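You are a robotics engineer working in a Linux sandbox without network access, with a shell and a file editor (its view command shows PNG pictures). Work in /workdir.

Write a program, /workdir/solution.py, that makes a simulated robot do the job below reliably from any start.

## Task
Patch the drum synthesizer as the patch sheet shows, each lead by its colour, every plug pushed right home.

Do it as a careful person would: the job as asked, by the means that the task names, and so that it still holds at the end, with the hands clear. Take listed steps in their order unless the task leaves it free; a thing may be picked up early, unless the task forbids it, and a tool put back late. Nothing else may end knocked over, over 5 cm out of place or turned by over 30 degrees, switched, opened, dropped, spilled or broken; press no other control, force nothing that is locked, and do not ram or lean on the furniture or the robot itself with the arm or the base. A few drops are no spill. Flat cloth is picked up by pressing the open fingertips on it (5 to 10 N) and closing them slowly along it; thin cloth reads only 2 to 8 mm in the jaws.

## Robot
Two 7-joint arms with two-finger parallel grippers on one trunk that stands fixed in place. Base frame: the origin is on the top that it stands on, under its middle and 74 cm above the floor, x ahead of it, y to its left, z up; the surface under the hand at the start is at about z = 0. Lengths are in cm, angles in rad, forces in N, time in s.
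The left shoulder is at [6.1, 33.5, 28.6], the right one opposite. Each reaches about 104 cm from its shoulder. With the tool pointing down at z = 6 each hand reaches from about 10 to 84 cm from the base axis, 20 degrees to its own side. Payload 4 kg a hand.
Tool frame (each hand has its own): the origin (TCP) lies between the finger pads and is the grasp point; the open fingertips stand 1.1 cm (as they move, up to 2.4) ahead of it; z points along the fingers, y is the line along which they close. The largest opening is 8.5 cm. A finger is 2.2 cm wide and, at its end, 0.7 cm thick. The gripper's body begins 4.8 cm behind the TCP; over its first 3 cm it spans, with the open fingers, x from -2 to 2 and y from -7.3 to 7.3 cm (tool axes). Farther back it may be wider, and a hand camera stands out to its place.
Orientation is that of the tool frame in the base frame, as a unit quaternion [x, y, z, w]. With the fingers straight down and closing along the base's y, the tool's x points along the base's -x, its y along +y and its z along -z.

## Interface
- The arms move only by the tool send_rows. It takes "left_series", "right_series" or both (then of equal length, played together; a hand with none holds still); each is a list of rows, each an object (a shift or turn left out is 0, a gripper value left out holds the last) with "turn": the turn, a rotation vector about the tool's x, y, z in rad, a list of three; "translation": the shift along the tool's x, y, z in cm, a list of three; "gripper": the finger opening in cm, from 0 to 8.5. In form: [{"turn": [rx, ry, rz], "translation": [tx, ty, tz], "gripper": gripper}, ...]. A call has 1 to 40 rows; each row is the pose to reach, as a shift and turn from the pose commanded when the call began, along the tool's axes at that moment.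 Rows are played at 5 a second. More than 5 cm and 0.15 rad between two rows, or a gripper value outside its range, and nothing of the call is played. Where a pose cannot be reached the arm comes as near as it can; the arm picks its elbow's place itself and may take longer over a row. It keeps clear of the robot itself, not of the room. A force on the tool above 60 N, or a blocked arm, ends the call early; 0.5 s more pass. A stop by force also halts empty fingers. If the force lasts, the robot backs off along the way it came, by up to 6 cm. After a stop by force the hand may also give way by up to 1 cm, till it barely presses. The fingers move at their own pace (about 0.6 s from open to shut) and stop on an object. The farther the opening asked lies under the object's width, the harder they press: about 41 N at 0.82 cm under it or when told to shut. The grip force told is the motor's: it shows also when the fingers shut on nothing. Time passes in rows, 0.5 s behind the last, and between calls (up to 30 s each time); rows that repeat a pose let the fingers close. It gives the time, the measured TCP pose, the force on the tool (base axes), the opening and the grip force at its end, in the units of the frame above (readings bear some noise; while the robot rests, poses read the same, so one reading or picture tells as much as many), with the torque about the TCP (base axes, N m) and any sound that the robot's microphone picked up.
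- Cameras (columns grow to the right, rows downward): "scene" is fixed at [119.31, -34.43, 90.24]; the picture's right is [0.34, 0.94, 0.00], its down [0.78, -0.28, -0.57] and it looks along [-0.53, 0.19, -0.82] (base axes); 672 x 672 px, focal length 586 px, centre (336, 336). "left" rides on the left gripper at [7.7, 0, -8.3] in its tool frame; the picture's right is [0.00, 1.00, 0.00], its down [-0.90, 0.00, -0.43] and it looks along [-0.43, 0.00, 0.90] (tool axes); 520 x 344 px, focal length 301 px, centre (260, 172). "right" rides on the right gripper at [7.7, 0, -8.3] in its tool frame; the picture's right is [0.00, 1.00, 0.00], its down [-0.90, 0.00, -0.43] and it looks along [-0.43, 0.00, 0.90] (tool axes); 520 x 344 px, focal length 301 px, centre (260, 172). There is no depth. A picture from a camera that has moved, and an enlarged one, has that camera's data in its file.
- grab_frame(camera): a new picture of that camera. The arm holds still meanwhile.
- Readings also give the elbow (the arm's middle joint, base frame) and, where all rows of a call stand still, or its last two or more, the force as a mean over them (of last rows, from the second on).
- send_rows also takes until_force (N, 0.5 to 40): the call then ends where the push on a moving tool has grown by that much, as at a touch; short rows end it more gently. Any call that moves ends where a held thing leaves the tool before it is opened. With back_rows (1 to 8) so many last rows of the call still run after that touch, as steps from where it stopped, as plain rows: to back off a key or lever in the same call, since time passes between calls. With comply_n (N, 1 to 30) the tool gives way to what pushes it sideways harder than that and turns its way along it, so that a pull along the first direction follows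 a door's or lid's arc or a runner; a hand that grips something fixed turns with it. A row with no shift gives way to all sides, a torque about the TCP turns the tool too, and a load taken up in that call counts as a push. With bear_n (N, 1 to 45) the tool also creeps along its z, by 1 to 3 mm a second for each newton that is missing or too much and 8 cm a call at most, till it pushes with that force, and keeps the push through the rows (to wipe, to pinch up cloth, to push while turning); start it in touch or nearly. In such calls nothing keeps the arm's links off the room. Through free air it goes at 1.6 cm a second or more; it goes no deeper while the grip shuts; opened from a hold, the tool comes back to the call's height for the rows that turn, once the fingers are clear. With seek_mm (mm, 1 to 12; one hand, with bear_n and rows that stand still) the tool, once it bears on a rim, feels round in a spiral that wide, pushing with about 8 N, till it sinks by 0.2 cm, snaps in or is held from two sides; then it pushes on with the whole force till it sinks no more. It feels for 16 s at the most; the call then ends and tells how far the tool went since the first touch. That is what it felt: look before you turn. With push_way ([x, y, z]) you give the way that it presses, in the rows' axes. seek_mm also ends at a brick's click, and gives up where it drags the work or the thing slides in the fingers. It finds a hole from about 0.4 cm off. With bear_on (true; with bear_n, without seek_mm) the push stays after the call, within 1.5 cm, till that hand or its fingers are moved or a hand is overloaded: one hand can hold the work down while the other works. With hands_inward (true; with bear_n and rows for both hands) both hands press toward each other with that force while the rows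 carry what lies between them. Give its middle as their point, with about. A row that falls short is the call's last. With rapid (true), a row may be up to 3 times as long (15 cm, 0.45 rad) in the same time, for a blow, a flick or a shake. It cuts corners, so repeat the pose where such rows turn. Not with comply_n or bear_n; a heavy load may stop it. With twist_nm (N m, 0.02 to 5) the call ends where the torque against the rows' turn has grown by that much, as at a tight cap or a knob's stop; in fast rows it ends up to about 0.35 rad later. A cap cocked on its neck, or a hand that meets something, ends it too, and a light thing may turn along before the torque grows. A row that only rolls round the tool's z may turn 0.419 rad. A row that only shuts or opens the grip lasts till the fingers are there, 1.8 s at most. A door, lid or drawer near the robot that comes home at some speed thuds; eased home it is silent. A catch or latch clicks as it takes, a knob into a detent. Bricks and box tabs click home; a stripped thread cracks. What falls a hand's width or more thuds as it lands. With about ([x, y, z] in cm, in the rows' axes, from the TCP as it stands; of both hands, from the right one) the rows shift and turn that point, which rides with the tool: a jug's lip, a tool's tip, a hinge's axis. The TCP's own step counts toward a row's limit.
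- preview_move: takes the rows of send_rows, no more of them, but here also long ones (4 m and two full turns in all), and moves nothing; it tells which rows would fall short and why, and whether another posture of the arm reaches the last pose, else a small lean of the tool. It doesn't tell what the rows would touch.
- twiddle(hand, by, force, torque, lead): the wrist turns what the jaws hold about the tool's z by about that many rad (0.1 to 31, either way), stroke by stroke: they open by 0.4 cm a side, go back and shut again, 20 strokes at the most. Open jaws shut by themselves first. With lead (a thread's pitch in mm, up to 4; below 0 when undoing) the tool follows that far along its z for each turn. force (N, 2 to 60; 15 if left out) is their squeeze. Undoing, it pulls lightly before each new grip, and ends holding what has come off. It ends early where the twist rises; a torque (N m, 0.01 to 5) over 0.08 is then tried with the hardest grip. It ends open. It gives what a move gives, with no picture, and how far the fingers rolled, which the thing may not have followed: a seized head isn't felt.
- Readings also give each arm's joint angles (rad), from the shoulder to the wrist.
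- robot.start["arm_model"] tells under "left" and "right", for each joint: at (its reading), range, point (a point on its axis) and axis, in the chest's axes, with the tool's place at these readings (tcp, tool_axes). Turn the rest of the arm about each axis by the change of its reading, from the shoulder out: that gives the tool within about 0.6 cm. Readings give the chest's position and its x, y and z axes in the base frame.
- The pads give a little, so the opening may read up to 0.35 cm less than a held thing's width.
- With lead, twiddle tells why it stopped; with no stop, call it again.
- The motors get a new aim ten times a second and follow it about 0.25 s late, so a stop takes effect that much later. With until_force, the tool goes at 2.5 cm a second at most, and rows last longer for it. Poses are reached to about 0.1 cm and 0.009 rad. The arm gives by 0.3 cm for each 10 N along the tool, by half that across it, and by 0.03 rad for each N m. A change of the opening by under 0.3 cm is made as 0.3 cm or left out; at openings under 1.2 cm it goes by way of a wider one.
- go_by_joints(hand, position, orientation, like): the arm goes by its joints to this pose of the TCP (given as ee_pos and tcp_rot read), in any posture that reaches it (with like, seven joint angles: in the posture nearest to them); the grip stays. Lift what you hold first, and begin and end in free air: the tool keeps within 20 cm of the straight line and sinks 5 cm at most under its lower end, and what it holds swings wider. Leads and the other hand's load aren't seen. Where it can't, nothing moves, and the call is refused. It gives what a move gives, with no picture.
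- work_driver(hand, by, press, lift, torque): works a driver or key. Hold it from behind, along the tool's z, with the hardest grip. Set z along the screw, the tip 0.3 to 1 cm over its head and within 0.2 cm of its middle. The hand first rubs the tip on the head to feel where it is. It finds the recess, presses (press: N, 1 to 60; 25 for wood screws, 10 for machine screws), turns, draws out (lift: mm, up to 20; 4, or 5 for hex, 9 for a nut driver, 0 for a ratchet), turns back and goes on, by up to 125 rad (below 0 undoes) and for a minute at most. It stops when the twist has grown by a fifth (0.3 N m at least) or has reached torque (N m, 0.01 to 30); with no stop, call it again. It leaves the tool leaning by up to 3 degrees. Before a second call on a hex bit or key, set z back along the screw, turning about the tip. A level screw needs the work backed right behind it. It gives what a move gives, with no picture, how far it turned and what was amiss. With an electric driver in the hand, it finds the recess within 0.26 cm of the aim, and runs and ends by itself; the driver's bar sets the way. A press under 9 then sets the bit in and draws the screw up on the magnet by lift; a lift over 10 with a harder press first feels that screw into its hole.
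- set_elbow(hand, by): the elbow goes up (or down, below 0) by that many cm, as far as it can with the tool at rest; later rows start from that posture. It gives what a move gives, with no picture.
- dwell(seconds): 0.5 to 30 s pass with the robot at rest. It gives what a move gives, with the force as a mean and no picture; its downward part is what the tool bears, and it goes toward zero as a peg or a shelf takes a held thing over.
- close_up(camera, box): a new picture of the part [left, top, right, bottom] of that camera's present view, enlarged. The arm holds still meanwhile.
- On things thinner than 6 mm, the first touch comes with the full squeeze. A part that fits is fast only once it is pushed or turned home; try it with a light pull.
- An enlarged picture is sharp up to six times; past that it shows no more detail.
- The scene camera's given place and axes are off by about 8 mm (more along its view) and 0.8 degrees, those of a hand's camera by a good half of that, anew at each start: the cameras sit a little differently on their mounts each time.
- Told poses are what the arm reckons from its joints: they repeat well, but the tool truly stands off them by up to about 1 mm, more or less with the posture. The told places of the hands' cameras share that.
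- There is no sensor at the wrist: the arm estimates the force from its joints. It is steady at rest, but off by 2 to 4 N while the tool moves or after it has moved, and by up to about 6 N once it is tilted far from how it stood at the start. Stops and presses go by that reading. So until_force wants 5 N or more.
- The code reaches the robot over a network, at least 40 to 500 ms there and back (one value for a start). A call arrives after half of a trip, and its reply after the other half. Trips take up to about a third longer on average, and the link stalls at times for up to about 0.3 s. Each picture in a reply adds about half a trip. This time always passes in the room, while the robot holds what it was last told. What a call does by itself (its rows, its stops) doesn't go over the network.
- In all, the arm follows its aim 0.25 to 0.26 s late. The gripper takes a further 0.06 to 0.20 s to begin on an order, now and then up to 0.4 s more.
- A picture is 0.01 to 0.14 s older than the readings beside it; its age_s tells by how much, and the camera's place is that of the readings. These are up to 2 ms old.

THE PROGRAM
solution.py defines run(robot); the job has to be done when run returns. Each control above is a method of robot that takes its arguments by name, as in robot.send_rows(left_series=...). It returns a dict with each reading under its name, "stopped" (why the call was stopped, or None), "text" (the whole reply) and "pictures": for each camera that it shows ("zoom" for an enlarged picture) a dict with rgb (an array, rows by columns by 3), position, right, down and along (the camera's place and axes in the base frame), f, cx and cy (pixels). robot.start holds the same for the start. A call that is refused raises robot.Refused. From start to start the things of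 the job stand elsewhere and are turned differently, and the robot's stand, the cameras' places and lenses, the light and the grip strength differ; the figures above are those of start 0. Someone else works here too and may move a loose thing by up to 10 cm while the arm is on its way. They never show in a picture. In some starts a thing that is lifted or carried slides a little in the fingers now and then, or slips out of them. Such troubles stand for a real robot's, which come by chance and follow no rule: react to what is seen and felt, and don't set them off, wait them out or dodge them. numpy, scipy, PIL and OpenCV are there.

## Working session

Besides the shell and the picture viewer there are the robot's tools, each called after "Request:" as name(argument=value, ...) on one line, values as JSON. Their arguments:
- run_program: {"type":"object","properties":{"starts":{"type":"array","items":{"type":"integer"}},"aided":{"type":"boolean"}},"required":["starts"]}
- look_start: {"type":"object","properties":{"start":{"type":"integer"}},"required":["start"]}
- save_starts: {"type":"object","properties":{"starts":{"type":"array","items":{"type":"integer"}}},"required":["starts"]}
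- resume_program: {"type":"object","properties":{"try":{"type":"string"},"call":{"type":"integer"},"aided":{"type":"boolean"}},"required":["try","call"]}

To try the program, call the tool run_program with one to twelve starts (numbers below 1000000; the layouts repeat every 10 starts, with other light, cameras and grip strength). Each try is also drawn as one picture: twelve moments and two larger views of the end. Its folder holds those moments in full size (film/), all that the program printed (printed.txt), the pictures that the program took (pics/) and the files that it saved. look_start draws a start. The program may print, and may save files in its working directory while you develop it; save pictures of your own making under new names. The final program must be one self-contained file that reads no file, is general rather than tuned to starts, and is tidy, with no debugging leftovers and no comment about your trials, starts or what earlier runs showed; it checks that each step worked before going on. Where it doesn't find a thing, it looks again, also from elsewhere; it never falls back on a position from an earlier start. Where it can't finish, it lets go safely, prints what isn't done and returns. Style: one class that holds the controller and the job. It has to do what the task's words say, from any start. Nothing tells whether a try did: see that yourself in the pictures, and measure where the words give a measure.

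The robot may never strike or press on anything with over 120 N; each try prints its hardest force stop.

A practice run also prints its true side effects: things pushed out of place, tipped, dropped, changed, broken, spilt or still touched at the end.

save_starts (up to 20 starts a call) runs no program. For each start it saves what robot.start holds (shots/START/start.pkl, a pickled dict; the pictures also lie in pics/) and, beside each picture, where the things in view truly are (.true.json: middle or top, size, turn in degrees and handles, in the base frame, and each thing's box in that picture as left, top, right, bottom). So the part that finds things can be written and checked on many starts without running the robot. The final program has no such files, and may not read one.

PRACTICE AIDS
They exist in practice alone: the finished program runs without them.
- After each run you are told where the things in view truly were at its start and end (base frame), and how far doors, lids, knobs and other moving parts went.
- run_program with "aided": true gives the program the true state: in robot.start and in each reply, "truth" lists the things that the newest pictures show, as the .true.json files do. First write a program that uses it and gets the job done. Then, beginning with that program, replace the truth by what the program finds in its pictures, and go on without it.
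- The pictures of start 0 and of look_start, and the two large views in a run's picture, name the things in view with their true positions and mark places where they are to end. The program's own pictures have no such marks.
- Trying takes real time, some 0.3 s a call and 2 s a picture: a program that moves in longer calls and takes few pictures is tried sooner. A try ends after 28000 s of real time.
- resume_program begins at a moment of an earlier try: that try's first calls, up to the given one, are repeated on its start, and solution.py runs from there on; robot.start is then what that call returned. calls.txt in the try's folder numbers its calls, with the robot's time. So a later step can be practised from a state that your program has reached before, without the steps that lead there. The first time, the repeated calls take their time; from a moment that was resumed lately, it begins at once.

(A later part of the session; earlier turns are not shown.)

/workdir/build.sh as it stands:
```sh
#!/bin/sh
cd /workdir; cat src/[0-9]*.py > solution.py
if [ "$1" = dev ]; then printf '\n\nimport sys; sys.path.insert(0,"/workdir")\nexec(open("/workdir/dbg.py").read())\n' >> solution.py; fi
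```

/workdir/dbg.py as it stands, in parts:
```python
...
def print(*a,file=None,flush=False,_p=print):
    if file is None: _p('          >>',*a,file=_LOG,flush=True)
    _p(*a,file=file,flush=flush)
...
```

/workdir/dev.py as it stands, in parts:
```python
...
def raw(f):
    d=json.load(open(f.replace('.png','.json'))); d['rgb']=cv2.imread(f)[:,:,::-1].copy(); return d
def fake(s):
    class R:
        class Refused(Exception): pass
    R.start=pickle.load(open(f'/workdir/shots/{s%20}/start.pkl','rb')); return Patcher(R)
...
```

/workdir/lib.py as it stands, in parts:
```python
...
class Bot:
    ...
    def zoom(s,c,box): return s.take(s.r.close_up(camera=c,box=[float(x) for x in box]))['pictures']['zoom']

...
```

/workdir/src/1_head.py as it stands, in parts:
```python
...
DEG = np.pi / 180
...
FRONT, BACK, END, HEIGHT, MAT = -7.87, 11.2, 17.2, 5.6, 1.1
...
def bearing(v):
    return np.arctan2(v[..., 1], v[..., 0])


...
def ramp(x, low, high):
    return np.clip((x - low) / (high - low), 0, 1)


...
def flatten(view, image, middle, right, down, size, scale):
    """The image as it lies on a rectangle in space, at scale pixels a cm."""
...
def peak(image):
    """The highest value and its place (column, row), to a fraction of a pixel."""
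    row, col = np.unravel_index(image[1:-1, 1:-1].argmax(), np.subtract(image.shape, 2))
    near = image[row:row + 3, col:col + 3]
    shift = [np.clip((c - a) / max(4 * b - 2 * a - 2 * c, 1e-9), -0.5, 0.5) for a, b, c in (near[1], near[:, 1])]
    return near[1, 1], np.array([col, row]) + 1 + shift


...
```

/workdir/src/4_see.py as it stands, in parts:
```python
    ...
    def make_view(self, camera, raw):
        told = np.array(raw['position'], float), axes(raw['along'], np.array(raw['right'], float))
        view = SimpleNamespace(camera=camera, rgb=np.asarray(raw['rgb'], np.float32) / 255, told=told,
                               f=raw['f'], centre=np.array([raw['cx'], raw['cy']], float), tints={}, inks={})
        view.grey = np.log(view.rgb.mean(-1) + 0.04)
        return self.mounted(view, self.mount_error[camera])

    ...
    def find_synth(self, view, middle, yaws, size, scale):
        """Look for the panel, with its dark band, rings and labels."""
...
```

Request:
run_program(starts=[70,71,72,73,74,75,76,77,78,79])

```text
start 70: the program ran to its end; ended at 1188 s after 609 calls; force stops 0; side effects: none; picture: runs/033_start70/film.png
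truly, at the start (base frame, cm): red jack lead middle [68.1, -39.9, 0.3]; red jack plug middle [80.9, -32.0, 0.7], turned 134.0 degrees; red jack plug middle [78.0, -28.9, 0.7], turned 134.0 degrees; blue jack lead middle [25.0, 13.7, 1.4]; blue jack plug middle [37.0, 22.7, 1.8], turned 135.0 degrees; blue jack plug middle [34.0, 25.7, 1.8], turned 135.0 degrees; yellow jack lead middle [39.1, -0.5, 1.4]; yellow jack plug middle [51.1, 8.5, 1.8], turned 135.0 degrees; yellow jack plug middle [48.2, 11.5, 1.8], turned 135.0 degrees; white jack lead middle [75.3, -40.8, 0.8]; white jack plug middle [89.7, -37.2, 0.7], turned 112.0 degrees; white jack plug middle [88.1, -33.3, 0.7], turned 112.0 degrees; orange jack lead middle [61.2, -58.5, 0.3]; orange jack plug middle [71.3, -47.4, 0.7], turned 146.0 degrees; orange jack plug middle [67.9, -45.1, 0.7], turned 146.0 degrees; green jack lead middle [32.1, 6.6, 1.4]
truly, at the end (base frame, cm): red jack lead middle [63.2, -21.2, 12.5]; red jack plug middle [56.7, -8.2, 7.5], turned -167.0 degrees; red jack plug middle [65.6, -26.1, 7.5], turned 1.0 degrees; blue jack lead middle [71.0, -17.3, 10.5]; blue jack plug middle [64.8, -16.2, 7.5], turned -15.0 degrees; blue jack plug middle [62.9, -23.4, 7.5], turned 0.0 degrees; yellow jack lead middle [54.3, -19.5, 9.3]; yellow jack plug middle [59.4, -10.9, 7.5], turned -150.0 degrees; yellow jack plug middle [60.3, -20.7, 7.5], turned -142.0 degrees; white jack lead middle [54.1, -20.7, 9.1]; white jack plug middle [57.6, -18.1, 7.5], turned -170.0 degrees; white jack plug middle [62.1, -13.6, 7.5], turned 17.0 degrees; orange jack lead middle [54.6, -16.3, 12.2]; orange jack plug middle [54.1, -5.5, 7.5], turned -166.0 degrees; orange jack plug middle [54.9, -15.4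, 7.5], turned -43.0 degrees; green jack lead middle [50.0, -5.8, 9.2]
truly, parts that move: drum synthesizer tempo knob turns from 0 (shut) to 270 (open) degrees: 100 at the start, 100 to 100 on the way, 100 at the end
All leads are patched.

start 71: the program ran to its end; ended at 1185 s after 619 calls; force stops 0; side effects: none; picture: runs/033_start71/film.png
truly, at the start (base frame, cm): red jack lead middle [84.6, 5.4, 0.4]; red jack plug middle [86.9, 20.2, 0.7], turned 179.0 degrees; red jack plug middle [82.7, 20.2, 0.7], turned 179.0 degrees; blue jack lead middle [17.9, 23.2, 1.4]; blue jack plug middle [20.1, 38.0, 1.8], turned 180.0 degrees; blue jack plug middle [15.9, 38.0, 1.8], turned 180.0 degrees; yellow jack lead middle [37.9, 23.0, 1.4]; yellow jack plug middle [40.1, 37.9, 1.8], turned 180.0 degrees; yellow jack plug middle [35.9, 37.9, 1.8], turned 180.0 degrees; white jack lead middle [96.4, -5.0, 0.3]; white jack plug middle [100.9, 9.3, 0.7], turned 171.0 degrees; white jack plug middle [96.8, 10.0, 0.7], turned 171.0 degrees; orange jack lead middle [89.7, 13.9, 0.3]; orange jack plug middle [98.7, 24.9, 0.7], turned 153.0 degrees; orange jack plug middle [96.0, 28.3, 0.7], turned 149.0 degrees; green jack lead middle [27.9, 23.1, 1.4]
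truly, at the end (base frame, cm): red jack lead middle [64.5, 20.1, 11.1]; red jack plug middle [55.9, 29.8, 7.5], turned 137.0 degrees; red jack plug middle [74.8, 23.3, 7.5], turned -115.0 degrees; blue jack lead middle [62.2, 21.8, 15.0]; blue jack plug middle [67.3, 29.7, 7.5], turned -179.0 degrees; blue jack plug middle [71.0, 23.3, 7.5], turned -120.0 degrees; yellow jack lead middle [58.7, 20.0, 14.5]; yellow jack plug middle [59.7, 29.8, 7.5], turned -179.0 degrees; yellow jack plug middle [67.2, 23.3, 7.5], turned -137.0 degrees; white jack lead middle [56.9, 23.2, 13.7]; white jack plug middle [63.5, 29.8, 7.5], turned 135.0 degrees; white jack plug middle [63.4, 23.4, 7.5], turned 90.0 degrees; orange jack lead middle [62.7, 23.4, 12.0]; orange jack plug middle [52.1, 29.9, 7.5], turned 77.0 degrees; orange jack plug middle [59.6, 23.4, 7.5], turned 165.0 degrees; green jack lead middle [48.8, 19.5, 12.6]
truly, parts that move: drum synthesizer tempo knob turns from 0 (shut) to 270 (open) degrees: 100 at the start, 100 to 100 on the way, 100 at the end
All leads are patched.

start 72: the program ran to its end; ended at 1259 s after 622 calls; force stops 0; side effects: none; picture: runs/033_start72/film.png
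truly, at the start (base frame, cm): red jack lead middle [60.2, -52.6, 0.3]; red jack plug middle [72.2, -43.6, 0.7], turned 135.0 degrees; red jack plug middle [69.2, -40.7, 0.7], turned 135.0 degrees; blue jack lead middle [26.4, 9.5, 1.4]; blue jack plug middle [38.7, 18.1, 1.8], turned 133.0 degrees; blue jack plug middle [35.8, 21.2, 1.8], turned 133.0 degrees; yellow jack lead middle [40.1, -5.1, 1.4]; yellow jack plug middle [52.4, 3.5, 1.8], turned 133.0 degrees; yellow jack plug middle [49.5, 6.6, 1.8], turned 133.0 degrees; white jack lead middle [78.6, -49.4, 0.3]; white jack plug middle [83.0, -35.0, 0.7], turned 171.0 degrees; white jack plug middle [78.9, -34.4, 0.7], turned 171.0 degrees; orange jack lead middle [60.9, -61.6, 0.3]; orange jack plug middle [73.9, -54.1, 0.7], turned 128.0 degrees; orange jack plug middle [71.3, -50.7, 0.7], turned 128.0 degrees; green jack lead middle [33.3, 2.2, 1.4]
truly, at the end (base frame, cm): red jack lead middle [67.5, -22.5, 9.4]; red jack plug middle [57.0, -13.4, 7.5], turned 106.0 degrees; red jack plug middle [65.5, -31.5, 7.5], turned -153.0 degrees; blue jack lead middle [57.7, -28.9, 9.8]; blue jack plug middle [64.8, -21.6, 7.5], turned -163.0 degrees; blue jack plug middle [62.9, -28.8, 7.5], turned -171.0 degrees; yellow jack lead middle [53.6, -24.4, 10.7]; yellow jack plug middle [59.6, -16.2, 7.5], turned -9.0 degrees; yellow jack plug middle [60.2, -26.1, 7.5], turned -108.0 degrees; white jack lead middle [66.0, -27.0, 14.2]; white jack plug middle [57.6, -23.3, 7.5], turned 152.0 degrees; white jack plug middle [62.2, -18.9, 7.5], turned -166.0 degrees; orange jack lead middle [62.2, -19.9, 13.2]; orange jack plug middle [54.4, -10.7, 7.5], turned -150.0 degrees; orange jack plug middle [55.0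, -20.6, 7.5], turned -121.0 degrees; green jack lead middle [53.3, -18.8, 8.4]
All leads are patched.

start 73: the program ran to its end; ended at 999 s after 574 calls; force stops 0; side effects: none; picture: runs/033_start73/film.png
truly, at the start (base frame, cm): red jack lead middle [71.5, -46.5, 0.3]; red jack plug middle [84.8, -42.1, 0.7], turned 101.0 degrees; red jack plug middle [84.0, -37.9, 0.7], turned 101.0 degrees; blue jack lead middle [28.7, 4.0, 1.4]; blue jack plug middle [40.9, 12.9, 1.8], turned 134.0 degrees; blue jack plug middle [37.9, 15.9, 1.8], turned 134.0 degrees; yellow jack lead middle [42.7, -10.3, 1.4]; yellow jack plug middle [54.8, -1.4, 1.8], turned 134.0 degrees; yellow jack plug middle [51.9, 1.6, 1.8], turned 134.0 degrees; white jack lead middle [65.5, -73.0, 0.3]; white jack plug middle [78.1, -64.8, 0.7], turned 131.0 degrees; white jack plug middle [75.3, -61.6, 0.7], turned 131.0 degrees; orange jack lead middle [68.9, -62.7, 0.3]; orange jack plug middle [80.5, -52.8, 0.7], turned 145.0 degrees; orange jack plug middle [77.1, -50.4, 0.7], turned 145.0 degrees; green jack lead middle [35.7, -3.1, 1.4]
truly, at the end (base frame, cm): red jack lead middle [70.6, -25.7, 8.9]; red jack plug middle [60.2, -18.1, 7.5], turned 152.0 degrees; red jack plug middle [68.8, -36.2, 7.5], turned -156.0 degrees; blue jack lead middle [61.1, -26.8, 13.7]; blue jack plug middle [68.1, -26.3, 7.5], turned -165.0 degrees; blue jack plug middle [66.2, -33.5, 7.5], turned -134.0 degrees; yellow jack lead middle [55.8, -26.3, 9.8]; yellow jack plug middle [62.8, -20.9, 7.5], turned -9.0 degrees; yellow jack plug middle [63.5, -30.7, 7.5], turned -140.0 degrees; white jack lead middle [59.4, -30.9, 9.6]; white jack plug middle [65.4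, -23.6, 7.5], turned -166.0 degrees; white jack plug middle [60.9, -28.0, 7.5], turned -43.0 degrees; orange jack lead middle [65.9, -22.5, 9.4]; orange jack plug middle [57.5, -15.4, 7.5], turned 149.0 degrees; orange jack plug middle [58.2, -25.3, 7.5], turned -132.0 degrees; green jack lead middle [50.9, -22.4, 10.0]
All leads are patched.

start 74: the program ran to its end; ended at 147 s after 58 calls; force stops 0; side effects: none; picture: runs/033_start74/film.png
truly, at the start (base frame, cm): red jack lead middle [70.8, -63.3, 0.3]; red jack plug middle [82.8, -54.3, 0.7], turned 135.0 degrees; red jack plug middle [79.8, -51.3, 0.7], turned 135.0 degrees; blue jack lead middle [37.3, -1.3, 1.4]; blue jack plug middle [49.4, 7.5, 1.8], turned 134.0 degrees; blue jack plug middle [46.5, 10.5, 1.8], turned 134.0 degrees; yellow jack lead middle [51.2, -15.7, 1.4]; yellow jack plug middle [63.4, -6.9, 1.8], turned 134.0 degrees; yellow jack plug middle [60.4, -3.9, 1.8], turned 134.0 degrees; white jack lead middle [87.8, -61.5, 0.3]; white jack plug middle [94.0, -47.6, 0.7], turned 164.0 degrees; white jack plug middle [89.8, -46.8, 0.7], turned 164.0 degrees; orange jack lead middle [84.5, -74.2, 0.4]; orange jack plug middle [91.8, -61.1, 0.7], turned 159.0 degrees; orange jack plug middle [87.9, -59.5, 0.7], turned 160.0 degrees; green jack lead middle [44.3, -8.5, 1.4]
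truly, at the end (base frame, cm): red jack lead middle [70.8, -63.3, 0.3]; red jack plug middle [82.8, -54.3, 0.7], turned 135.0 degrees; red jack plug middle [79.8, -51.3, 0.7], turned 135.0 degrees; blue jack lead middle [37.3, -1.3, 1.4]; blue jack plug middle [49.4, 7.5, 1.8], turned 134.0 degrees; blue jack plug middle [46.5, 10.5, 1.8], turned 134.0 degrees; yellow jack lead middle [51.2, -15.7, 1.4]; yellow jack plug middle [63.4, -6.9, 1.8], turned 134.0 degrees; yellow jack plug middle [60.4, -3.9, 1.8], turned 134.0 degrees; white jack lead middle [87.8, -61.5, 0.3]; white jack plug middle [94.0, -47.6, 0.7], turned 164.0 degrees; white jack plug middle [89.8, -46.8, 0.7], turned 164.0 degrees; orange jack lead middle [84.5, -74.2, 0.4]; orange jack plug middle [91.8, -61.1, 0.7], turned 159.0 degrees; orange jack plug middle [87.9, -59.5, 0.7], turned 160.0 degrees; green jack lead middle [44.3, -8.5, 1.4]
Stopped: the synthesizer or its sheet was not found.
Not done: red, orange, yellow, green, blue, white.

start 75: the program ran to its end; ended at 1032 s after 578 calls; force stops 0; side effects: none; picture: runs/033_start75/film.png
truly, at the start (base frame, cm): red jack lead middle [54.7, -50.9, 0.3]; red jack plug middle [66.8, -42.0, 0.7], turned 134.0 degrees; red jack plug middle [63.9, -39.0, 0.7], turned 134.0 degrees; blue jack lead middle [25.0, 13.7, 1.4]; blue jack plug middle [37.0, 22.7, 1.8], turned 135.0 degrees; blue jack plug middle [34.0, 25.7, 1.8], turned 135.0 degrees; yellow jack lead middle [39.1, -0.5, 1.4]; yellow jack plug middle [51.1, 8.5, 1.8], turned 135.0 degrees; yellow jack plug middle [48.2, 11.5, 1.8], turned 135.0 degrees; white jack lead middle [68.7, -60.7, 0.4]; white jack plug middle [79.6, -50.4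, 0.7], turned 141.0 degrees; white jack plug middle [76.3, -47.7, 0.7], turned 141.0 degrees; orange jack lead middle [76.9, -46.0, 0.3]; orange jack plug middle [87.2, -35.1, 0.7], turned 145.0 degrees; orange jack plug middle [83.8, -32.7, 0.7], turned 145.0 degrees; green jack lead middle [32.1, 6.6, 1.4]
truly, at the end (base frame, cm): red jack lead middle [67.6, -16.4, 9.2]; red jack plug middle [56.7, -8.1, 7.5], turned 163.0 degrees; red jack plug middle [65.6, -26.1, 7.5], turned -159.0 degrees; blue jack lead middle [56.4, -19.2, 11.1]; blue jack plug middle [64.8, -16.2, 7.5], turned -150.0 degrees; blue jack plug middle [62.9, -23.4, 7.5], turned 149.0 degrees; yellow jack lead middle [53.5, -17.9, 12.4]; yellow jack plug middle [59.4, -10.8, 7.5], turned -150.0 degrees; yellow jack plug middle [60.2, -20.7, 7.5], turned -106.0 degrees; white jack lead middle [68.4, -17.0, 9.2]; white jack plug middle [62.1, -13.5, 7.5], turned -163.0 degrees; white jack plug middle [57.5, -18.0, 7.5], turned -138.0 degrees; orange jack lead middle [57.7, -6.3, 9.3]; orange jack plug middle [54.0, -5.4, 7.5], turned 119.0 degrees; orange jack plug middle [54.8, -15.3, 7.5], turned -131.0 degrees; green jack lead middle [50.1, -7.4, 9.9]
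All leads are patched.

start 76: the program ran to its end; ended at 1136 s after 599 calls; force stops 0; side effects: none; picture: runs/033_start76/film.png
truly, at the start (base frame, cm): red jack lead middle [63.5, -42.3, 0.3]; red jack plug middle [75.5, -33.4, 0.7], turned 134.0 degrees; red jack plug middle [72.6, -30.4, 0.7], turned 134.0 degrees; blue jack lead middle [25.0, 13.7, 1.4]; blue jack plug middle [37.0, 22.7, 1.8], turned 135.0 degrees; blue jack plug middle [34.0, 25.7, 1.8], turned 135.0 degrees; yellow jack lead middle [39.1, -0.5, 1.4]; yellow jack plug middle [51.1, 8.5, 1.8], turned 135.0 degrees; yellow jack plug middle [48.2, 11.5, 1.8], turned 135.0 degrees; white jack lead middle [71.4, -57.6, 0.4]; white jack plug middle [82.7, -47.7, 0.8], turned 139.0 degrees; white jack plug middle [79.1, -44.7, 0.7], turned 142.0 degrees; orange jack lead middle [81.2, -49.3, 0.3]; orange jack plug middle [87.6, -35.7, 0.7], turned 163.0 degrees; orange jack plug middle [83.6, -34.4, 0.7], turned 163.0 degrees; green jack lead middle [32.1, 6.6, 1.4]
truly, at the end (base frame, cm): red jack lead middle [68.0, -16.1, 8.8]; red jack plug middle [56.8, -8.1, 7.5], turned 163.0 degrees; red jack plug middle [65.7, -26.1, 7.5], turned -156.0 degrees; blue jack lead middle [58.0, -20.7, 12.5]; blue jack plug middle [64.8, -16.2, 7.5], turned -16.0 degrees; blue jack plug middle [63.0, -23.4, 7.5], turned 91.0 degrees; yellow jack lead middle [53.0, -15.3, 11.3]; yellow jack plug middle [59.4, -10.8, 7.5], turned -152.0 degrees; yellow jack plug middle [60.3, -20.7, 7.5], turned 48.0 degrees; white jack lead middle [67.6, -19.4, 10.8]; white jack plug middle [62.1, -13.5, 7.5], turned 164.0 degrees; white jack plug middle [57.6, -18.0, 7.5], turned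 -133.0 degrees; orange jack lead middle [62.1, -14.6, 11.1]; orange jack plug middle [54.1, -5.5, 7.5], turned -152.0 degrees; orange jack plug middle [54.9, -15.4, 7.5], turned -139.0 degrees; green jack lead middle [48.9, -14.0, 10.3]
The white lead: the fingers did not close on the barrel.
All leads are patched.

start 77: the program ran to its end; ended at 1097 s after 576 calls; force stops 0; side effects: none; picture: runs/033_start77/film.png
truly, at the start (base frame, cm): red jack lead middle [60.2, -52.7, 0.3]; red jack plug middle [72.2, -43.6, 0.7], turned 135.0 degrees; red jack plug middle [69.2, -40.7, 0.7], turned 135.0 degrees; blue jack lead middle [25.9, 7.8, 1.4]; blue jack plug middle [38.0, 16.7, 1.8], turned 135.0 degrees; blue jack plug middle [35.0, 19.7, 1.8], turned 135.0 degrees; yellow jack lead middle [40.0, -6.5, 1.4]; yellow jack plug middle [52.1, 2.5, 1.8], turned 135.0 degrees; yellow jack plug middle [49.1, 5.5, 1.8], turned 135.0 degrees; white jack lead middle [79.6, -53.6, 0.3]; white jack plug middle [89.4, -42.4, 0.7], turned 149.0 degrees; white jack plug middle [85.9, -39.9, 0.7], turned 145.0 degrees; orange jack lead middle [75.3, -63.2, 0.4]; orange jack plug middle [81.0, -49.2, 0.7], turned 158.0 degrees; orange jack plug middle [77.2, -48.5, 0.7], turned 164.0 degrees; green jack lead middle [33.0, 0.7, 1.4]
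truly, at the end (base frame, cm): red jack lead middle [68.8, -22.4, 8.8]; red jack plug middle [57.6, -14.2, 7.5], turned 147.0 degrees; red jack plug middle [66.4, -32.2, 7.5], turned -156.0 degrees; blue jack lead middle [72.6, -24.1, 10.1]; blue jack plug middle [65.6, -22.3, 7.5], turned -15.0 degrees; blue jack plug middle [63.8, -29.5, 7.5], turned -45.0 degrees; yellow jack lead middle [53.7, -21.9, 11.8]; yellow jack plug middle [60.3, -16.9, 7.5], turned -152.0 degrees; yellow jack plug middle [61.1, -26.8, 7.5], turned 46.0 degrees; white jack lead middle [57.3, -27.7, 10.1]; white jack plug middle [58.4, -24.1, 7.5], turned -43.0 degrees; white jack plug middle [62.9, -19.6, 7.5], turned -173.0 degrees; orange jack lead middle [63.6, -16.6, 8.9]; orange jack plug middle [54.9, -11.5, 7.5], turned -168.0 degrees; orange jack plug middle [55.7, -21.4, 7.5], turned -146.0 degrees; green jack lead middle [48.5, -18.8, 10.2]
All leads are patched.

start 78: the program ran to its end; ended at 1304 s after 706 calls; force stops 0; side effects: none; picture: runs/033_start78/film.png
truly, at the start (base frame, cm): red jack lead middle [60.2, -45.6, 0.3]; red jack plug middle [72.2, -36.6, 0.7], turned 135.0 degrees; red jack plug middle [69.2, -33.6, 0.7], turned 135.0 degrees; blue jack lead middle [25.0, 13.7, 1.4]; blue jack plug middle [34.0, 25.7, 1.8], turned 135.0 degrees; yellow jack lead middle [39.1, -0.5, 1.4]; yellow jack plug middle [51.1, 8.5, 1.8], turned 135.0 degrees; yellow jack plug middle [48.2, 11.5, 1.8], turned 135.0 degrees; white jack lead middle [79.6, -49.3, 0.3]; white jack plug middle [89.3, -37.9, 0.7], turned 147.0 degrees; white jack plug middle [85.8, -35.6, 0.7], turned 147.0 degrees; orange jack lead middle [58.5, -58.7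, 0.3]; orange jack plug middle [70.1, -49.2, 0.7], turned 137.0 degrees; orange jack plug middle [67.0, -46.3, 0.7], turned 137.0 degrees; green jack lead middle [32.1, 6.6, 1.4]; green jack plug middle [44.1, 15.6, 1.8], turned 135.0 degrees
truly, at the end (base frame, cm): red jack lead middle [67.7, -15.7, 8.6]; red jack plug middle [56.7, -8.1, 7.5], turned 115.0 degrees; red jack plug middle [65.6, -26.1, 7.5], turned -154.0 degrees; blue jack lead middle [71.7, -17.7, 9.7]; blue jack plug middle [64.8, -16.2, 7.5], turned -16.0 degrees; blue jack plug middle [63.0, -23.4, 7.5], turned -43.0 degrees; yellow jack lead middle [53.0, -16.5, 10.5]; yellow jack plug middle [59.4, -10.8, 7.5], turned -152.0 degrees; yellow jack plug middle [60.3, -20.7, 7.5], turned 44.0 degrees; white jack lead middle [62.6, -20.9, 12.0]; white jack plug middle [57.6, -18.0, 7.5], turned 15.0 degrees; white jack plug middle [62.1, -13.5, 7.5], turned -173.0 degrees; orange jack lead middle [62.6, -9.9, 8.9]; orange jack plug middle [54.0, -5.4, 7.5], turned -155.0 degrees; orange jack plug middle [54.9, -15.3, 7.5], turned -130.0 degrees; green jack lead middle [47.7, -12.7, 10.3]
The white lead: the plug did not go into its jack.
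All leads are patched.

start 79: the program ran to its end; ended at 1584 s after 824 calls; force stops 0; side effects: none; picture: runs/033_start79/film.png
truly, at the start (base frame, cm): red jack lead middle [89.2, 14.9, 0.3]; red jack plug middle [89.0, 29.8, 0.7], turned -172.0 degrees; red jack plug middle [84.8, 29.4, 0.7], turned -171.0 degrees; blue jack lead middle [17.7, 23.4, 1.4]; blue jack plug middle [19.8, 38.3, 1.8], turned -180.0 degrees; yellow jack lead middle [37.8, 23.5, 1.4]; yellow jack plug middle [39.8, 38.4, 1.8], turned -180.0 degrees; yellow jack plug middle [35.6, 38.4, 1.8], turned -180.0 degrees; white jack lead middle [100.3, 18.7, 0.3]; white jack plug middle [101.2, 33.7, 0.7], turned -175.0 degrees; white jack plug middle [97.0, 33.3, 0.7], turned -175.0 degrees; orange jack lead middle [87.3, 3.2, 0.4]; orange jack plug middle [88.9, 18.1, 0.7], turned -178.0 degrees; orange jack plug middle [84.7, 18.0, 0.7], turned -178.0 degrees; green jack lead middle [27.8, 23.5, 1.4]; green jack plug middle [29.8, 38.4, 1.8], turned -180.0 degrees
truly, at the end (base frame, cm): red jack lead middle [60.1, 23.6, 11.5]; red jack plug middle [74.7, 24.1, 7.5], turned -157.0 degrees; red jack plug middle [55.7, 30.5, 7.5], turned 96.0 degrees; blue jack lead middle [61.8, 22.1, 11.8]; blue jack plug middle [67.1, 30.4, 7.5], turned -163.0 degrees; blue jack plug middle [70.9, 24.1, 7.5], turned -92.0 degrees; yellow jack lead middle [59.2, 20.5, 9.5]; yellow jack plug middle [59.5, 30.5, 7.5], turned 180.0 degrees; yellow jack plug middle [67.1, 24.1, 7.5], turned 174.0 degrees; white jack lead middle [57.4, 24.0, 12.9]; white jack plug middle [63.3, 30.5, 7.5], turned 15.0 degrees; white jack plug middle [63.3, 24.0, 7.5], turned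 -136.0 degrees; orange jack lead middle [61.4, 27.8, 9.8]; orange jack plug middle [51.9, 30.5, 7.5], turned 86.0 degrees; orange jack plug middle [59.5, 24.0, 7.5], turned -73.0 degrees; green jack lead middle [48.7, 20.6, 10.9]
truly, parts that move: drum synthesizer tempo knob turns from 0 (shut) to 270 (open) degrees: 100 at the start, 100 to 100 on the way, 100 at the end; drum synthesizer tune knob turns from 0 (shut) to 270 (open) degrees: 160 at the start, 160 to 160 on the way, 160 at the end; drum synthesizer decay knob turns from 0 (shut) to 270 (open) degrees: 70 at the start, 70 to 70 on the way, 70 at the end
The red lead: something is under the fingers.
The red lead: something is under the fingers.
The white lead: the fingers did not close on the cable.
The white lead: the fingers did not close on the cable.
The white lead: the plug has to be taken anew.
All leads are patched.
```

```bash
cd /workdir && cat runs/033_start74/log.txt | cut -c1-260 && ls runs/033_start74/pics | head -60 && grep -E 'GAPS|PROUD|END|reseat|hoist|wipe|>>|FORCE' runs/033_start7[0-35-9]/log.txt | cut -c1-200
```

```text
   2     3 rest
   3     6 rest
   8    14 adjust 0.012 [16, 11] [ 68.3  -27.48   6.68] 133.82 {'scene': array([ 0.48, -0.37,  0.07, -0.74, -0.46,  0.93]), 'right': array([ 0.11, -0.02, -0.23, -0.05, -0.08,  0.26])}
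  10    22 adjust 0.012 [16, 11, 14] [ 67.76 -27.23   6.69] 133.71 {'scene': array([ 0.51, -0.7 ,  0.46, -0.74, -0.43,  1.02]), 'right': array([ 0.1 ,  0.49, -0.14, -0.18, -0.26,  0.25])}
  12    24 adjust 0.015 [16, 11, 14, 11] [ 67.76 -27.2    6.66] 133.83 {'scene': array([ 0.65, -0.68,  0.5 , -0.75, -0.49,  0.94]), 'right': array([ 0.23,  0.49, -0.1 , -0.16, -0.55,  0.17])}
  14    28 adjust 0.014 [16, 11, 14, 11, 14] [ 67.76 -27.21   6.67] 133.81 {'scene': array([ 0.62, -0.69,  0.5 , -0.74, -0.48,  0.96]), 'right': array([ 0.23,  0.48, -0.11, -0.17, -0.55,  0.18])}
  16    36 adjust 0.014 [16, 11, 14, 11, 14, 10] [ 67.76 -27.21   6.67] 133.80 {'scene': array([ 0.61, -0.69,  0.5 , -0.74, -0.48,  0.96]), 'right': array([ 0.27,  0.46, -0.13, -0.23, -0.64,  0.2 ])}
  18    41 adjust 0.015 [16, 11, 14, 11, 14, 10, 14] [ 67.76 -27.21   6.67] 133.79 {'scene': array([ 0.61, -0.69,  0.5 , -0.74, -0.47,  0.97]), 'right': array([ 0.27,  0.45, -0.12, -0.24, -0.64,  0.2 ])}
  20    50 adjust 0.014 [16, 11, 14, 11, 14, 10, 14, 14] [ 67.76 -27.21   6.66] 133.78 {'scene': array([ 0.6 , -0.68,  0.5 , -0.75, -0.47,  0.97]), 'right': array([ 0.25,  0.44, -0.12, -0.27, -0.59,  0.21])}
  20    50 rest
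  21    53 rest
  26    60 adjust 0.013 [16, 12] [ 68.19 -27.64   6.69] 133.84 {'scene': array([ 0.39, -0.41,  0.08, -0.74, -0.52,  0.95]), 'right': array([ 0.06, -0.1 , -0.09, -0.09, -0.  ,  0.25])}
  29    71 adjust 0.014 [16, 12, 14] [ 67.76 -27.18   6.69] 133.72 {'scene': array([ 0.56, -0.72,  0.46, -0.74, -0.44,  1.03]), 'right': array([-0.01,  0.45, -0.14, -0.2 , -0.1 ,  0.31])}
  31    74 adjust 0.012 [16, 12, 14, 10] [ 67.75 -27.19   6.68] 133.83 {'scene': array([ 0.69, -0.71,  0.49, -0.75, -0.51,  0.95]), 'right': array([ 0.1 ,  0.44, -0.15, -0.24, -0.32,  0.25])}
  33    77 adjust 0.012 [16, 12, 14, 10, 14] [ 67.75 -27.19   6.69] 133.86 {'scene': array([ 0.72, -0.72,  0.49, -0.75, -0.53,  0.93]), 'right': array([ 0.15,  0.44, -0.15, -0.23, -0.41,  0.18])}
  35    85 adjust 0.014 [16, 12, 14, 10, 14, 10] [ 67.75 -27.2    6.67] 133.91 {'scene': array([ 0.77, -0.71,  0.5 , -0.75, -0.56,  0.9 ]), 'right': array([ 0.16,  0.45, -0.14, -0.25, -0.43,  0.16])}
  37    90 adjust 0.015 [16, 12, 14, 10, 14, 10, 14] [ 67.75 -27.2    6.67] 133.90 {'scene': array([ 0.76, -0.71,  0.5 , -0.75, -0.56,  0.9 ]), 'right': array([ 0.18,  0.44, -0.14, -0.26, -0.46,  0.15])}
  39    99 adjust 0.014 [16, 12, 14, 10, 14, 10, 14, 14] [ 67.75 -27.2    6.64] 133.94 {'scene': array([ 0.81, -0.69,  0.51, -0.75, -0.59,  0.87]), 'right': array([ 0.17,  0.46, -0.11, -0.23, -0.44,  0.1 ])}
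  39    99 rest
  40   102 rest
  46   111 adjust 0.012 [16, 11] [ 68.29 -27.47   6.68] 133.79 {'scene': array([ 0.47, -0.39,  0.08, -0.75, -0.46,  0.95]), 'right': array([ 0.11, -0.03, -0.25, -0.05, -0.06,  0.25])}
  48   119 adjust 0.013 [16, 11, 14] [ 67.76 -27.21   6.69] 133.69 {'scene': array([ 0.51, -0.71,  0.47, -0.74, -0.42,  1.04]), 'right': array([ 0.08,  0.47, -0.15, -0.2 , -0.24,  0.26])}
  50   121 adjust 0.014 [16, 11, 14, 11] [ 67.76 -27.2    6.68] 133.83 {'scene': array([ 0.68, -0.71,  0.5 , -0.75, -0.51,  0.94]), 'right': array([ 0.24,  0.49, -0.13, -0.15, -0.56,  0.15])}
  52   125 adjust 0.014 [16, 11, 14, 11, 14] [ 67.76 -27.2    6.68] 133.83 {'scene': array([ 0.68, -0.71,  0.5 , -0.75, -0.51,  0.95]), 'right': array([ 0.24,  0.49, -0.13, -0.15, -0.56,  0.15])}
  54   133 adjust 0.013 [16, 11, 14, 11, 14, 10] [ 67.75 -27.2    6.69] 133.85 {'scene': array([ 0.69, -0.72,  0.5 , -0.75, -0.52,  0.93]), 'right': array([ 0.25,  0.49, -0.15, -0.17, -0.6 ,  0.15])}
  56   138 adjust 0.013 [16, 11, 14, 11, 14, 10, 14] [ 67.75 -27.2    6.69] 133.84 {'scene': array([ 0.68, -0.72,  0.5 , -0.75, -0.51,  0.94]), 'right': array([ 0.26,  0.49, -0.14, -0.17, -0.61,  0.16])}
  58   147 adjust 0.013 [16, 11, 14, 11, 14, 10, 14, 14] [ 67.75 -27.21   6.68] 133.82 {'scene': array([ 0.66, -0.71,  0.49, -0.75, -0.5 ,  0.95]), 'right': array([ 0.23,  0.47, -0.14, -0.21, -0.55,  0.18])}
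          >> Stopped: the synthesizer or its sheet was not found.
          >> Not done: red, orange, yellow, green, blue, white.
  58   147 END 0 cpu 5
000_left.json
000_left.png
000_right.json
000_right.png
000_scene.json
000_scene.png
006_scene.json
006_scene.png
007_zoom.json
007_zoom.png
009_right.json
009_right.png
012_right.json
012_right.png
014_right.json
014_right.png
017_right.json
017_right.png
020_right.json
020_right.png
022_right.json
022_right.png
025_right.json
025_right.png
029_scene.json
029_scene.png
030_zoom.json
030_zoom.png
032_right.json
032_right.png
037_right.json
037_right.png
039_right.json
039_right.png
042_right.json
042_right.png
045_right.json
045_right.png
047_right.json
047_right.png
050_right.json
050_right.png
055_scene.json
055_scene.png
056_zoom.json
056_zoom.png
058_right.json
058_right.png
061_right.json
061_right.png
063_right.json
063_right.png
065_right.json
065_right.png
068_right.json
068_right.png
070_right.json
070_right.png
073_right.json
073_right.png
runs/033_start70/log.txt: 570  1114 GAPS {}
runs/033_start70/log.txt: 570  1114 PROUD {3}
runs/033_start70/log.txt: 570  1114 reseat
runs/033_start70/log.txt: 606  1182 GAPS {}
runs/033_start70/log.txt: 606  1182 PROUD set()
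runs/033_start70/log.txt:          >> All leads are patched.
runs/033_start70/log.txt: 609  1188 END 12 cpu 39
runs/033_start71/log.txt: 613  1168 GAPS {}
runs/033_start71/log.txt: 613  1168 PROUD set()
runs/033_start71/log.txt:          >> All leads are patched.
runs/033_start71/log.txt: 619  1185 END 12 cpu 46
runs/033_start72/log.txt: 619  1251 GAPS {0: -0.1}
runs/033_start72/log.txt: 619  1251 PROUD set()
runs/033_start72/log.txt:          >> All leads are patched.
runs/033_start72/log.txt: 622  1259 END 12 cpu 40
runs/033_start73/log.txt: 571   992 GAPS {0: -0.1}
runs/033_start73/log.txt: 571   992 PROUD set()
runs/033_start73/log.txt:          >> All leads are patched.
runs/033_start73/log.txt: 574   998 END 12 cpu 36
runs/033_start75/log.txt: 575  1027 GAPS {}
runs/033_start75/log.txt: 575  1027 PROUD set()
runs/033_start75/log.txt:          >> All leads are patched.
runs/033_start75/log.txt: 578  1032 END 12 cpu 37
runs/033_start76/log.txt:          >> The white lead: the fingers did not close on the barrel.
runs/033_start76/log.txt: 596  1130 GAPS {1: 0.1, 15: -0.1}
runs/033_start76/log.txt: 596  1130 PROUD set()
runs/033_start76/log.txt:          >> All leads are patched.
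runs/033_start76/log.txt: 599  1136 END 12 cpu 38
runs/033_start77/log.txt: 573  1090 GAPS {}
runs/033_start77/log.txt: 573  1090 PROUD set()
runs/033_start77/log.txt:          >> All leads are patched.
runs/033_start77/log.txt: 576  1097 END 12 cpu 38
runs/033_start78/log.txt: 566  1033 GAPS {3: 0.3}
runs/033_start78/log.txt: 566  1033 PROUD {3}
runs/033_start78/log.txt: 566  1033 reseat
runs/033_start78/log.txt: 602  1097 GAPS {3: 0.25}
runs/033_start78/log.txt: 602  1097 PROUD {3}
runs/033_start78/log.txt: 602  1097 reseat
runs/033_start78/log.txt:          >> The white lead: the plug did not go into its jack.
runs/033_start78/log.txt: 624  1156    FORCE 26 after leap [-34.   7.   9.]
runs/033_start78/log.txt: 703  1298 GAPS {}
runs/033_start78/log.txt: 703  1298 PROUD set()
runs/033_start78/log.txt:          >> All leads are patched.
runs/033_start78/log.txt: 706  1303 END 12 cpu 49
runs/033_start79/log.txt:          >> The red lead: something is under the fingers.
runs/033_start79/log.txt:          >> The red lead: something is under the fingers.
runs/033_start79/log.txt: 301   555 hoist
runs/033_start79/log.txt:          >> The white lead: the fingers did not close on the cable.
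runs/033_start79/log.txt:          >> The white lead: the fingers did not close on the cable.
runs/033_start79/log.txt:          >> The white lead: the plug has to be taken anew.
runs/033_start79/log.txt: 817  1567 GAPS {0: -0.1}
runs/033_start79/log.txt: 817  1567 PROUD set()
runs/033_start79/log.txt:          >> All leads are patched.
runs/033_start79/log.txt: 824  1584 END 12 cpu 66
```

View /workdir/runs/033_start74/film.png

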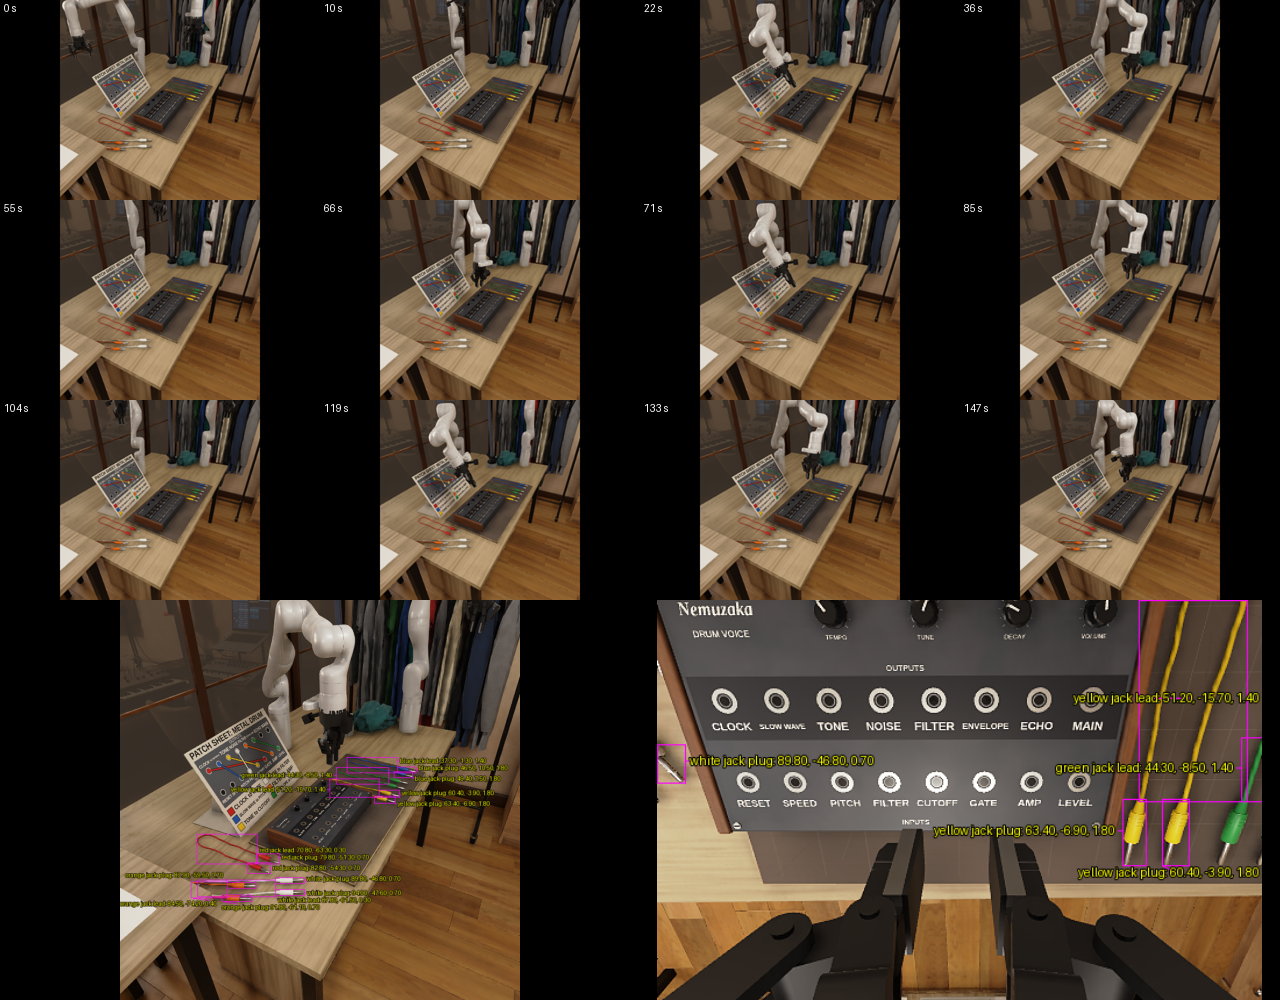

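```bash
cd /workdir && cat dev.py | head -60; cat runs/033_start74/pics/007_zoom.json; ls shots | tr '\n' ' '
```

```text
import sys,json,glob,pickle,time,cv2,numpy as np
sys.path.insert(0,'/workdir')
import solution as S
from solution import *
np.set_printoptions(precision=2,suppress=True,linewidth=170)
def raw(f):
    d=json.load(open(f.replace('.png','.json'))); d['rgb']=cv2.imread(f)[:,:,::-1].copy(); return d
def fake(s):
    class R:
        class Refused(Exception): pass
    R.start=pickle.load(open(f'/workdir/shots/{s%20}/start.pkl','rb')); return Patcher(R)
def truth(s):
    T={}
    for k in (s%10,s%10+10):
        for c in ('scene','left','right'):
            for t in json.load(open(f'/workdir/shots/{k}/pics/000_{c}.true.json'))['things']:
                if 'plug' in t['name']: T[(t['name'].split()[0],tuple(np.round(t['centre'],0)))]=t
    return [SimpleNamespace(colour=k[0],axis=heading((t['yaw']-90)*DEG),shoulder=np.array(t['centre'])+0.8*heading((t['yaw']-90)*DEG),score=1) for k,t in T.items()]
def img(view): return np.ascontiguousarray((view.rgb[:,:,::-1]*255).astype(np.uint8))
def line(im,view,P,col=(0,255,255),closed=False): cv2.polylines(im,[np.round((project(view,np.array(P))-0.5)*8).astype(np.int32)],closed,col,1,cv2.LINE_AA,3)
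def tile(ims,cols,scale=1,out='/tmp/m.png'):
    ims=[cv2.resize(i,None,fx=scale,fy=scale,interpolation=cv2.INTER_AREA) for i in ims]
    h=max(i.shape[0] for i in ims); w=max(i.shape[1] for i in ims); M=np.zeros((h*((len(ims)+cols-1)//cols),w*cols,3),np.uint8)
    for k,i in enumerate(ims): M[k//cols*h:k//cols*h+i.shape[0],k%cols*w:k%cols*w+i.shape[1]]=i
    cv2.imwrite(out,M)
def mkview(d):
    v=SimpleNamespace(**d); v.rgb=d['rgb'].astype(np.float32)/255; v.tints={}; v.inks={}; v.grey=np.log(v.rgb.mean(-1)+0.04); return v
def data(pat):
    out=[]
    for f in sorted(glob.glob(f'/workdir/runs/{pat}/data.pkl')): out+=[(f.split('/')[-2],)+d for d in pickle.load(open(f,'rb'))]
    return out
def strip(v,p,image=None,scale=40):
    ray=unit(p.shoulder-v.at); side=unit(np.cross(p.axis,ray))
    return flatten(v,v.rgb if image is None else image,behind(p,1.0),side,-p.axis,(3.5,9.5),scale)
{"position": [153.33, -54.24, 70.77], "right": [0.2776, 0.9607, 0.0], "down": [0.5296, -0.1531, -0.8343], "along": [-0.8015, 0.2317, -0.5513], "f": 1497.1, "cx": 300.7, "cy": 292.1, "age_s": 0.037}0 1 10 11 12 13 14 15 16 17 18 19 2 3 4 5 6 7 8 9 
```

View /workdir/runs/033_start74/pics/007_zoom.png

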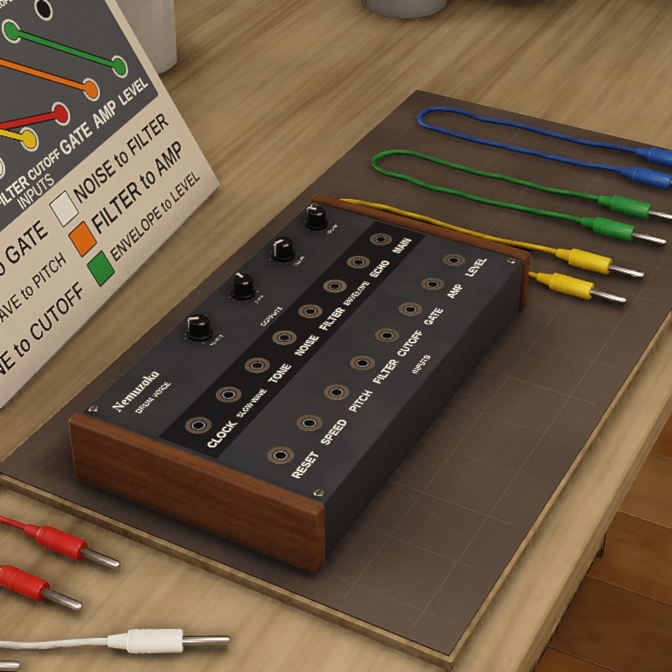

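```bash
cd /workdir && ./build.sh && cat > t50.py <<'E'
from dev import *
import os,re
def vals(P,view,mid):
    scale, right, down = 14, P.synth[1][:, 0], -P.synth[1][:, 1]
    r = np.hypot(*np.mgrid[-17:18, -17:18]) / scale
    ring, rim = ramp(r, 0.6, 0.7) * ramp(r, 0.96, 0.86), ramp(r, 0.9, 1.0) * ramp(r, 1.22, 1.12)
    kernel = (ring / ring.sum() - rim / rim.sum()).astype(np.float32)
    out=[]
    for k in range(-2,10):
        for y in (3.25,-3.25):
            jack=mid+P.synth[1]@[3.83*(k-3.5),y,0]
            flat = flatten(view, view.grey, jack, right, down, (4.5, 4.5), scale)
            out.append(peak(cv2.matchTemplate(flat, kernel, cv2.TM_CCORR))[0])
    return np.reshape(out,(-1,2)).T
for d in sorted(glob.glob('runs/02[4]*')+glob.glob('runs/03[23]*')):
    s=int(re.search(r'start(\d+)',d)[1]); P=fake(s%10)
    z=sorted(glob.glob(d+'/pics/*zoom.png'))[0]; sc=[f for f in sorted(glob.glob(d+'/pics/*scene.png')) if f<z][-1]
    view=P.make_view('scene',raw(sc)); close=P.make_view('scene',raw(z))
    l0,(m,R)=P.find_synth(view,np.array([60,0,MAT+HEIGHT]),np.arange(0,360,4)*DEG,(170,170),2)
    l,P.synth=P.find_synth(close,m,bearing(R[:,0])+np.arange(-4,4.1,0.5)*DEG,(46,22),5)
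    V=vals(P,close,P.synth[0])
    sc=[np.minimum(V[:,k:k+8],0.6).sum() for k in range(5)]
    cnt=[(V[:,k:k+8]>0.22).sum() for k in range(5)]
    k=int(np.argmax(sc))
    print(s,'%.2f'%l,cnt,np.round(sc,1),'in %.2f'%V[:,k:k+8].min(),'out %.2f'%np.delete(V,np.s_[k:k+8],1).max())
    if s==74: print(V)
E
python3 t50.py
```

```text
50 0.85 [np.int64(12), np.int64(14), np.int64(16), np.int64(14), np.int64(12)] [7.  7.9 8.9 8.1 7.2] in 0.48 out 0.18
51 0.80 [np.int64(12), np.int64(14), np.int64(16), np.int64(14), np.int64(12)] [7.1 8.1 8.9 8.  7.1] in 0.47 out 0.14
52 0.81 [np.int64(12), np.int64(14), np.int64(16), np.int64(14), np.int64(12)] [6.4 7.1 7.9 7.1 6.4] in 0.34 out 0.14
53 0.84 [np.int64(12), np.int64(14), np.int64(16), np.int64(14), np.int64(12)] [6.6 7.3 8.1 7.4 6.6] in 0.35 out 0.17
54 0.89 [np.int64(12), np.int64(14), np.int64(16), np.int64(15), np.int64(13)] [7.  7.8 8.7 8.  7.1] in 0.46 out 0.23
55 0.83 [np.int64(12), np.int64(14), np.int64(16), np.int64(14), np.int64(12)] [6.  7.  7.7 7.  6.1] in 0.28 out 0.17
56 0.84 [np.int64(12), np.int64(14), np.int64(16), np.int64(14), np.int64(12)] [7.2 8.  8.9 8.1 7.3] in 0.47 out 0.22
57 0.85 [np.int64(12), np.int64(14), np.int64(16), np.int64(14), np.int64(12)] [7.3 8.2 9.1 8.4 7.5] in 0.46 out 0.22
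58 0.71 [np.int64(10), np.int64(12), np.int64(14), np.int64(13), np.int64(12)] [5.6 6.2 6.8 6.2 5.6] in 0.20 out 0.15
59 0.84 [np.int64(12), np.int64(14), np.int64(16), np.int64(14), np.int64(12)] [7.2 8.2 9.2 8.4 7.5] in 0.50 out 0.20
60 0.83 [np.int64(12), np.int64(14), np.int64(16), np.int64(14), np.int64(12)] [6.7 7.7 8.5 7.6 6.9] in 0.39 out 0.18
61 0.88 [np.int64(12), np.int64(14), np.int64(16), np.int64(14), np.int64(12)] [7.4 8.4 9.3 8.4 7.5] in 0.52 out 0.18
62 0.82 [np.int64(12), np.int64(14), np.int64(16), np.int64(15), np.int64(13)] [7.1 8.1 9.1 8.3 7.4] in 0.49 out 0.23
63 0.89 [np.int64(12), np.int64(14), np.int64(16), np.int64(14), np.int64(12)] [7.2 8.1 9.  8.1 7.2] in 0.47 out 0.17
64 0.84 [np.int64(12), np.int64(14), np.int64(16), np.int64(15), np.int64(13)] [7.5 8.4 9.3 8.6 7.7] in 0.54 out 0.25
65 0.86 [np.int64(12), np.int64(14), np.int64(16), np.int64(14), np.int64(12)] [7.2 8.3 9.2 8.2 7.3] in 0.52 out 0.13
66 0.77 [np.int64(12), np.int64(14), np.int64(16), np.int64(14), np.int64(12)] [6.  6.6 7.2 6.5 5.8] in 0.26 out 0.14
67 0.71 [np.int64(12), np.int64(14), np.int64(16), np.int64(14), np.int64(12)] [6.6 7.4 8.1 7.3 6.6] in 0.33 out 0.15
68 0.78 [np.int64(12), np.int64(14), np.int64(16), np.int64(14), np.int64(12)] [7.1 8.1 8.9 8.  7. ] in 0.46 out 0.13
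69 0.85 [np.int64(12), np.int64(14), np.int64(16), np.int64(14), np.int64(12)] [6.8 7.7 8.5 7.6 6.7] in 0.43 out 0.14
70 0.77 [np.int64(12), np.int64(14), np.int64(16), np.int64(14), np.int64(12)] [6.9 7.8 8.6 7.7 6.9] in 0.43 out 0.14
71 0.87 [np.int64(12), np.int64(14), np.int64(16), np.int64(14), np.int64(12)] [6.3 7.  7.7 6.9 6.2] in 0.29 out 0.17
72 0.90 [np.int64(12), np.int64(14), np.int64(16), np.int64(14), np.int64(12)] [6.8 7.6 8.4 7.6 6.5] in 0.39 out 0.18
73 0.86 [np.int64(12), np.int64(14), np.int64(16), np.int64(14), np.int64(12)] [7.2 8.1 8.9 8.1 7.1] in 0.43 out 0.15
74 0.73 [np.int64(12), np.int64(14), np.int64(16), np.int64(14), np.int64(12)] [6.1 6.9 7.5 6.9 6.1] in 0.30 out 0.20
[[0.05 0.17 0.77 0.81 0.84 0.88 0.84 0.89 0.79 0.73 0.2  0.02]
 [0.06 0.1  0.36 0.32 0.39 0.38 0.3  0.37 0.34 0.3  0.14 0.03]]
75 0.83 [np.int64(12), np.int64(14), np.int64(16), np.int64(14), np.int64(12)] [6.2 6.9 7.6 6.9 6.2] in 0.31 out 0.14
76 0.86 [np.int64(12), np.int64(14), np.int64(16), np.int64(14), np.int64(12)] [6.9 7.7 8.6 7.7 6.9] in 0.44 out 0.18
77 0.77 [np.int64(12), np.int64(14), np.int64(16), np.int64(14), np.int64(12)] [7.2 8.2 9.1 8.3 7.4] in 0.51 out 0.17
78 0.84 [np.int64(12), np.int64(14), np.int64(16), np.int64(14), np.int64(12)] [6.9 7.8 8.6 7.8 7. ] in 0.43 out 0.17
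79 0.86 [np.int64(12), np.int64(14), np.int64(16), np.int64(14), np.int64(12)] [6.9 7.9 8.7 7.8 6.8] in 0.45 out 0.14
```

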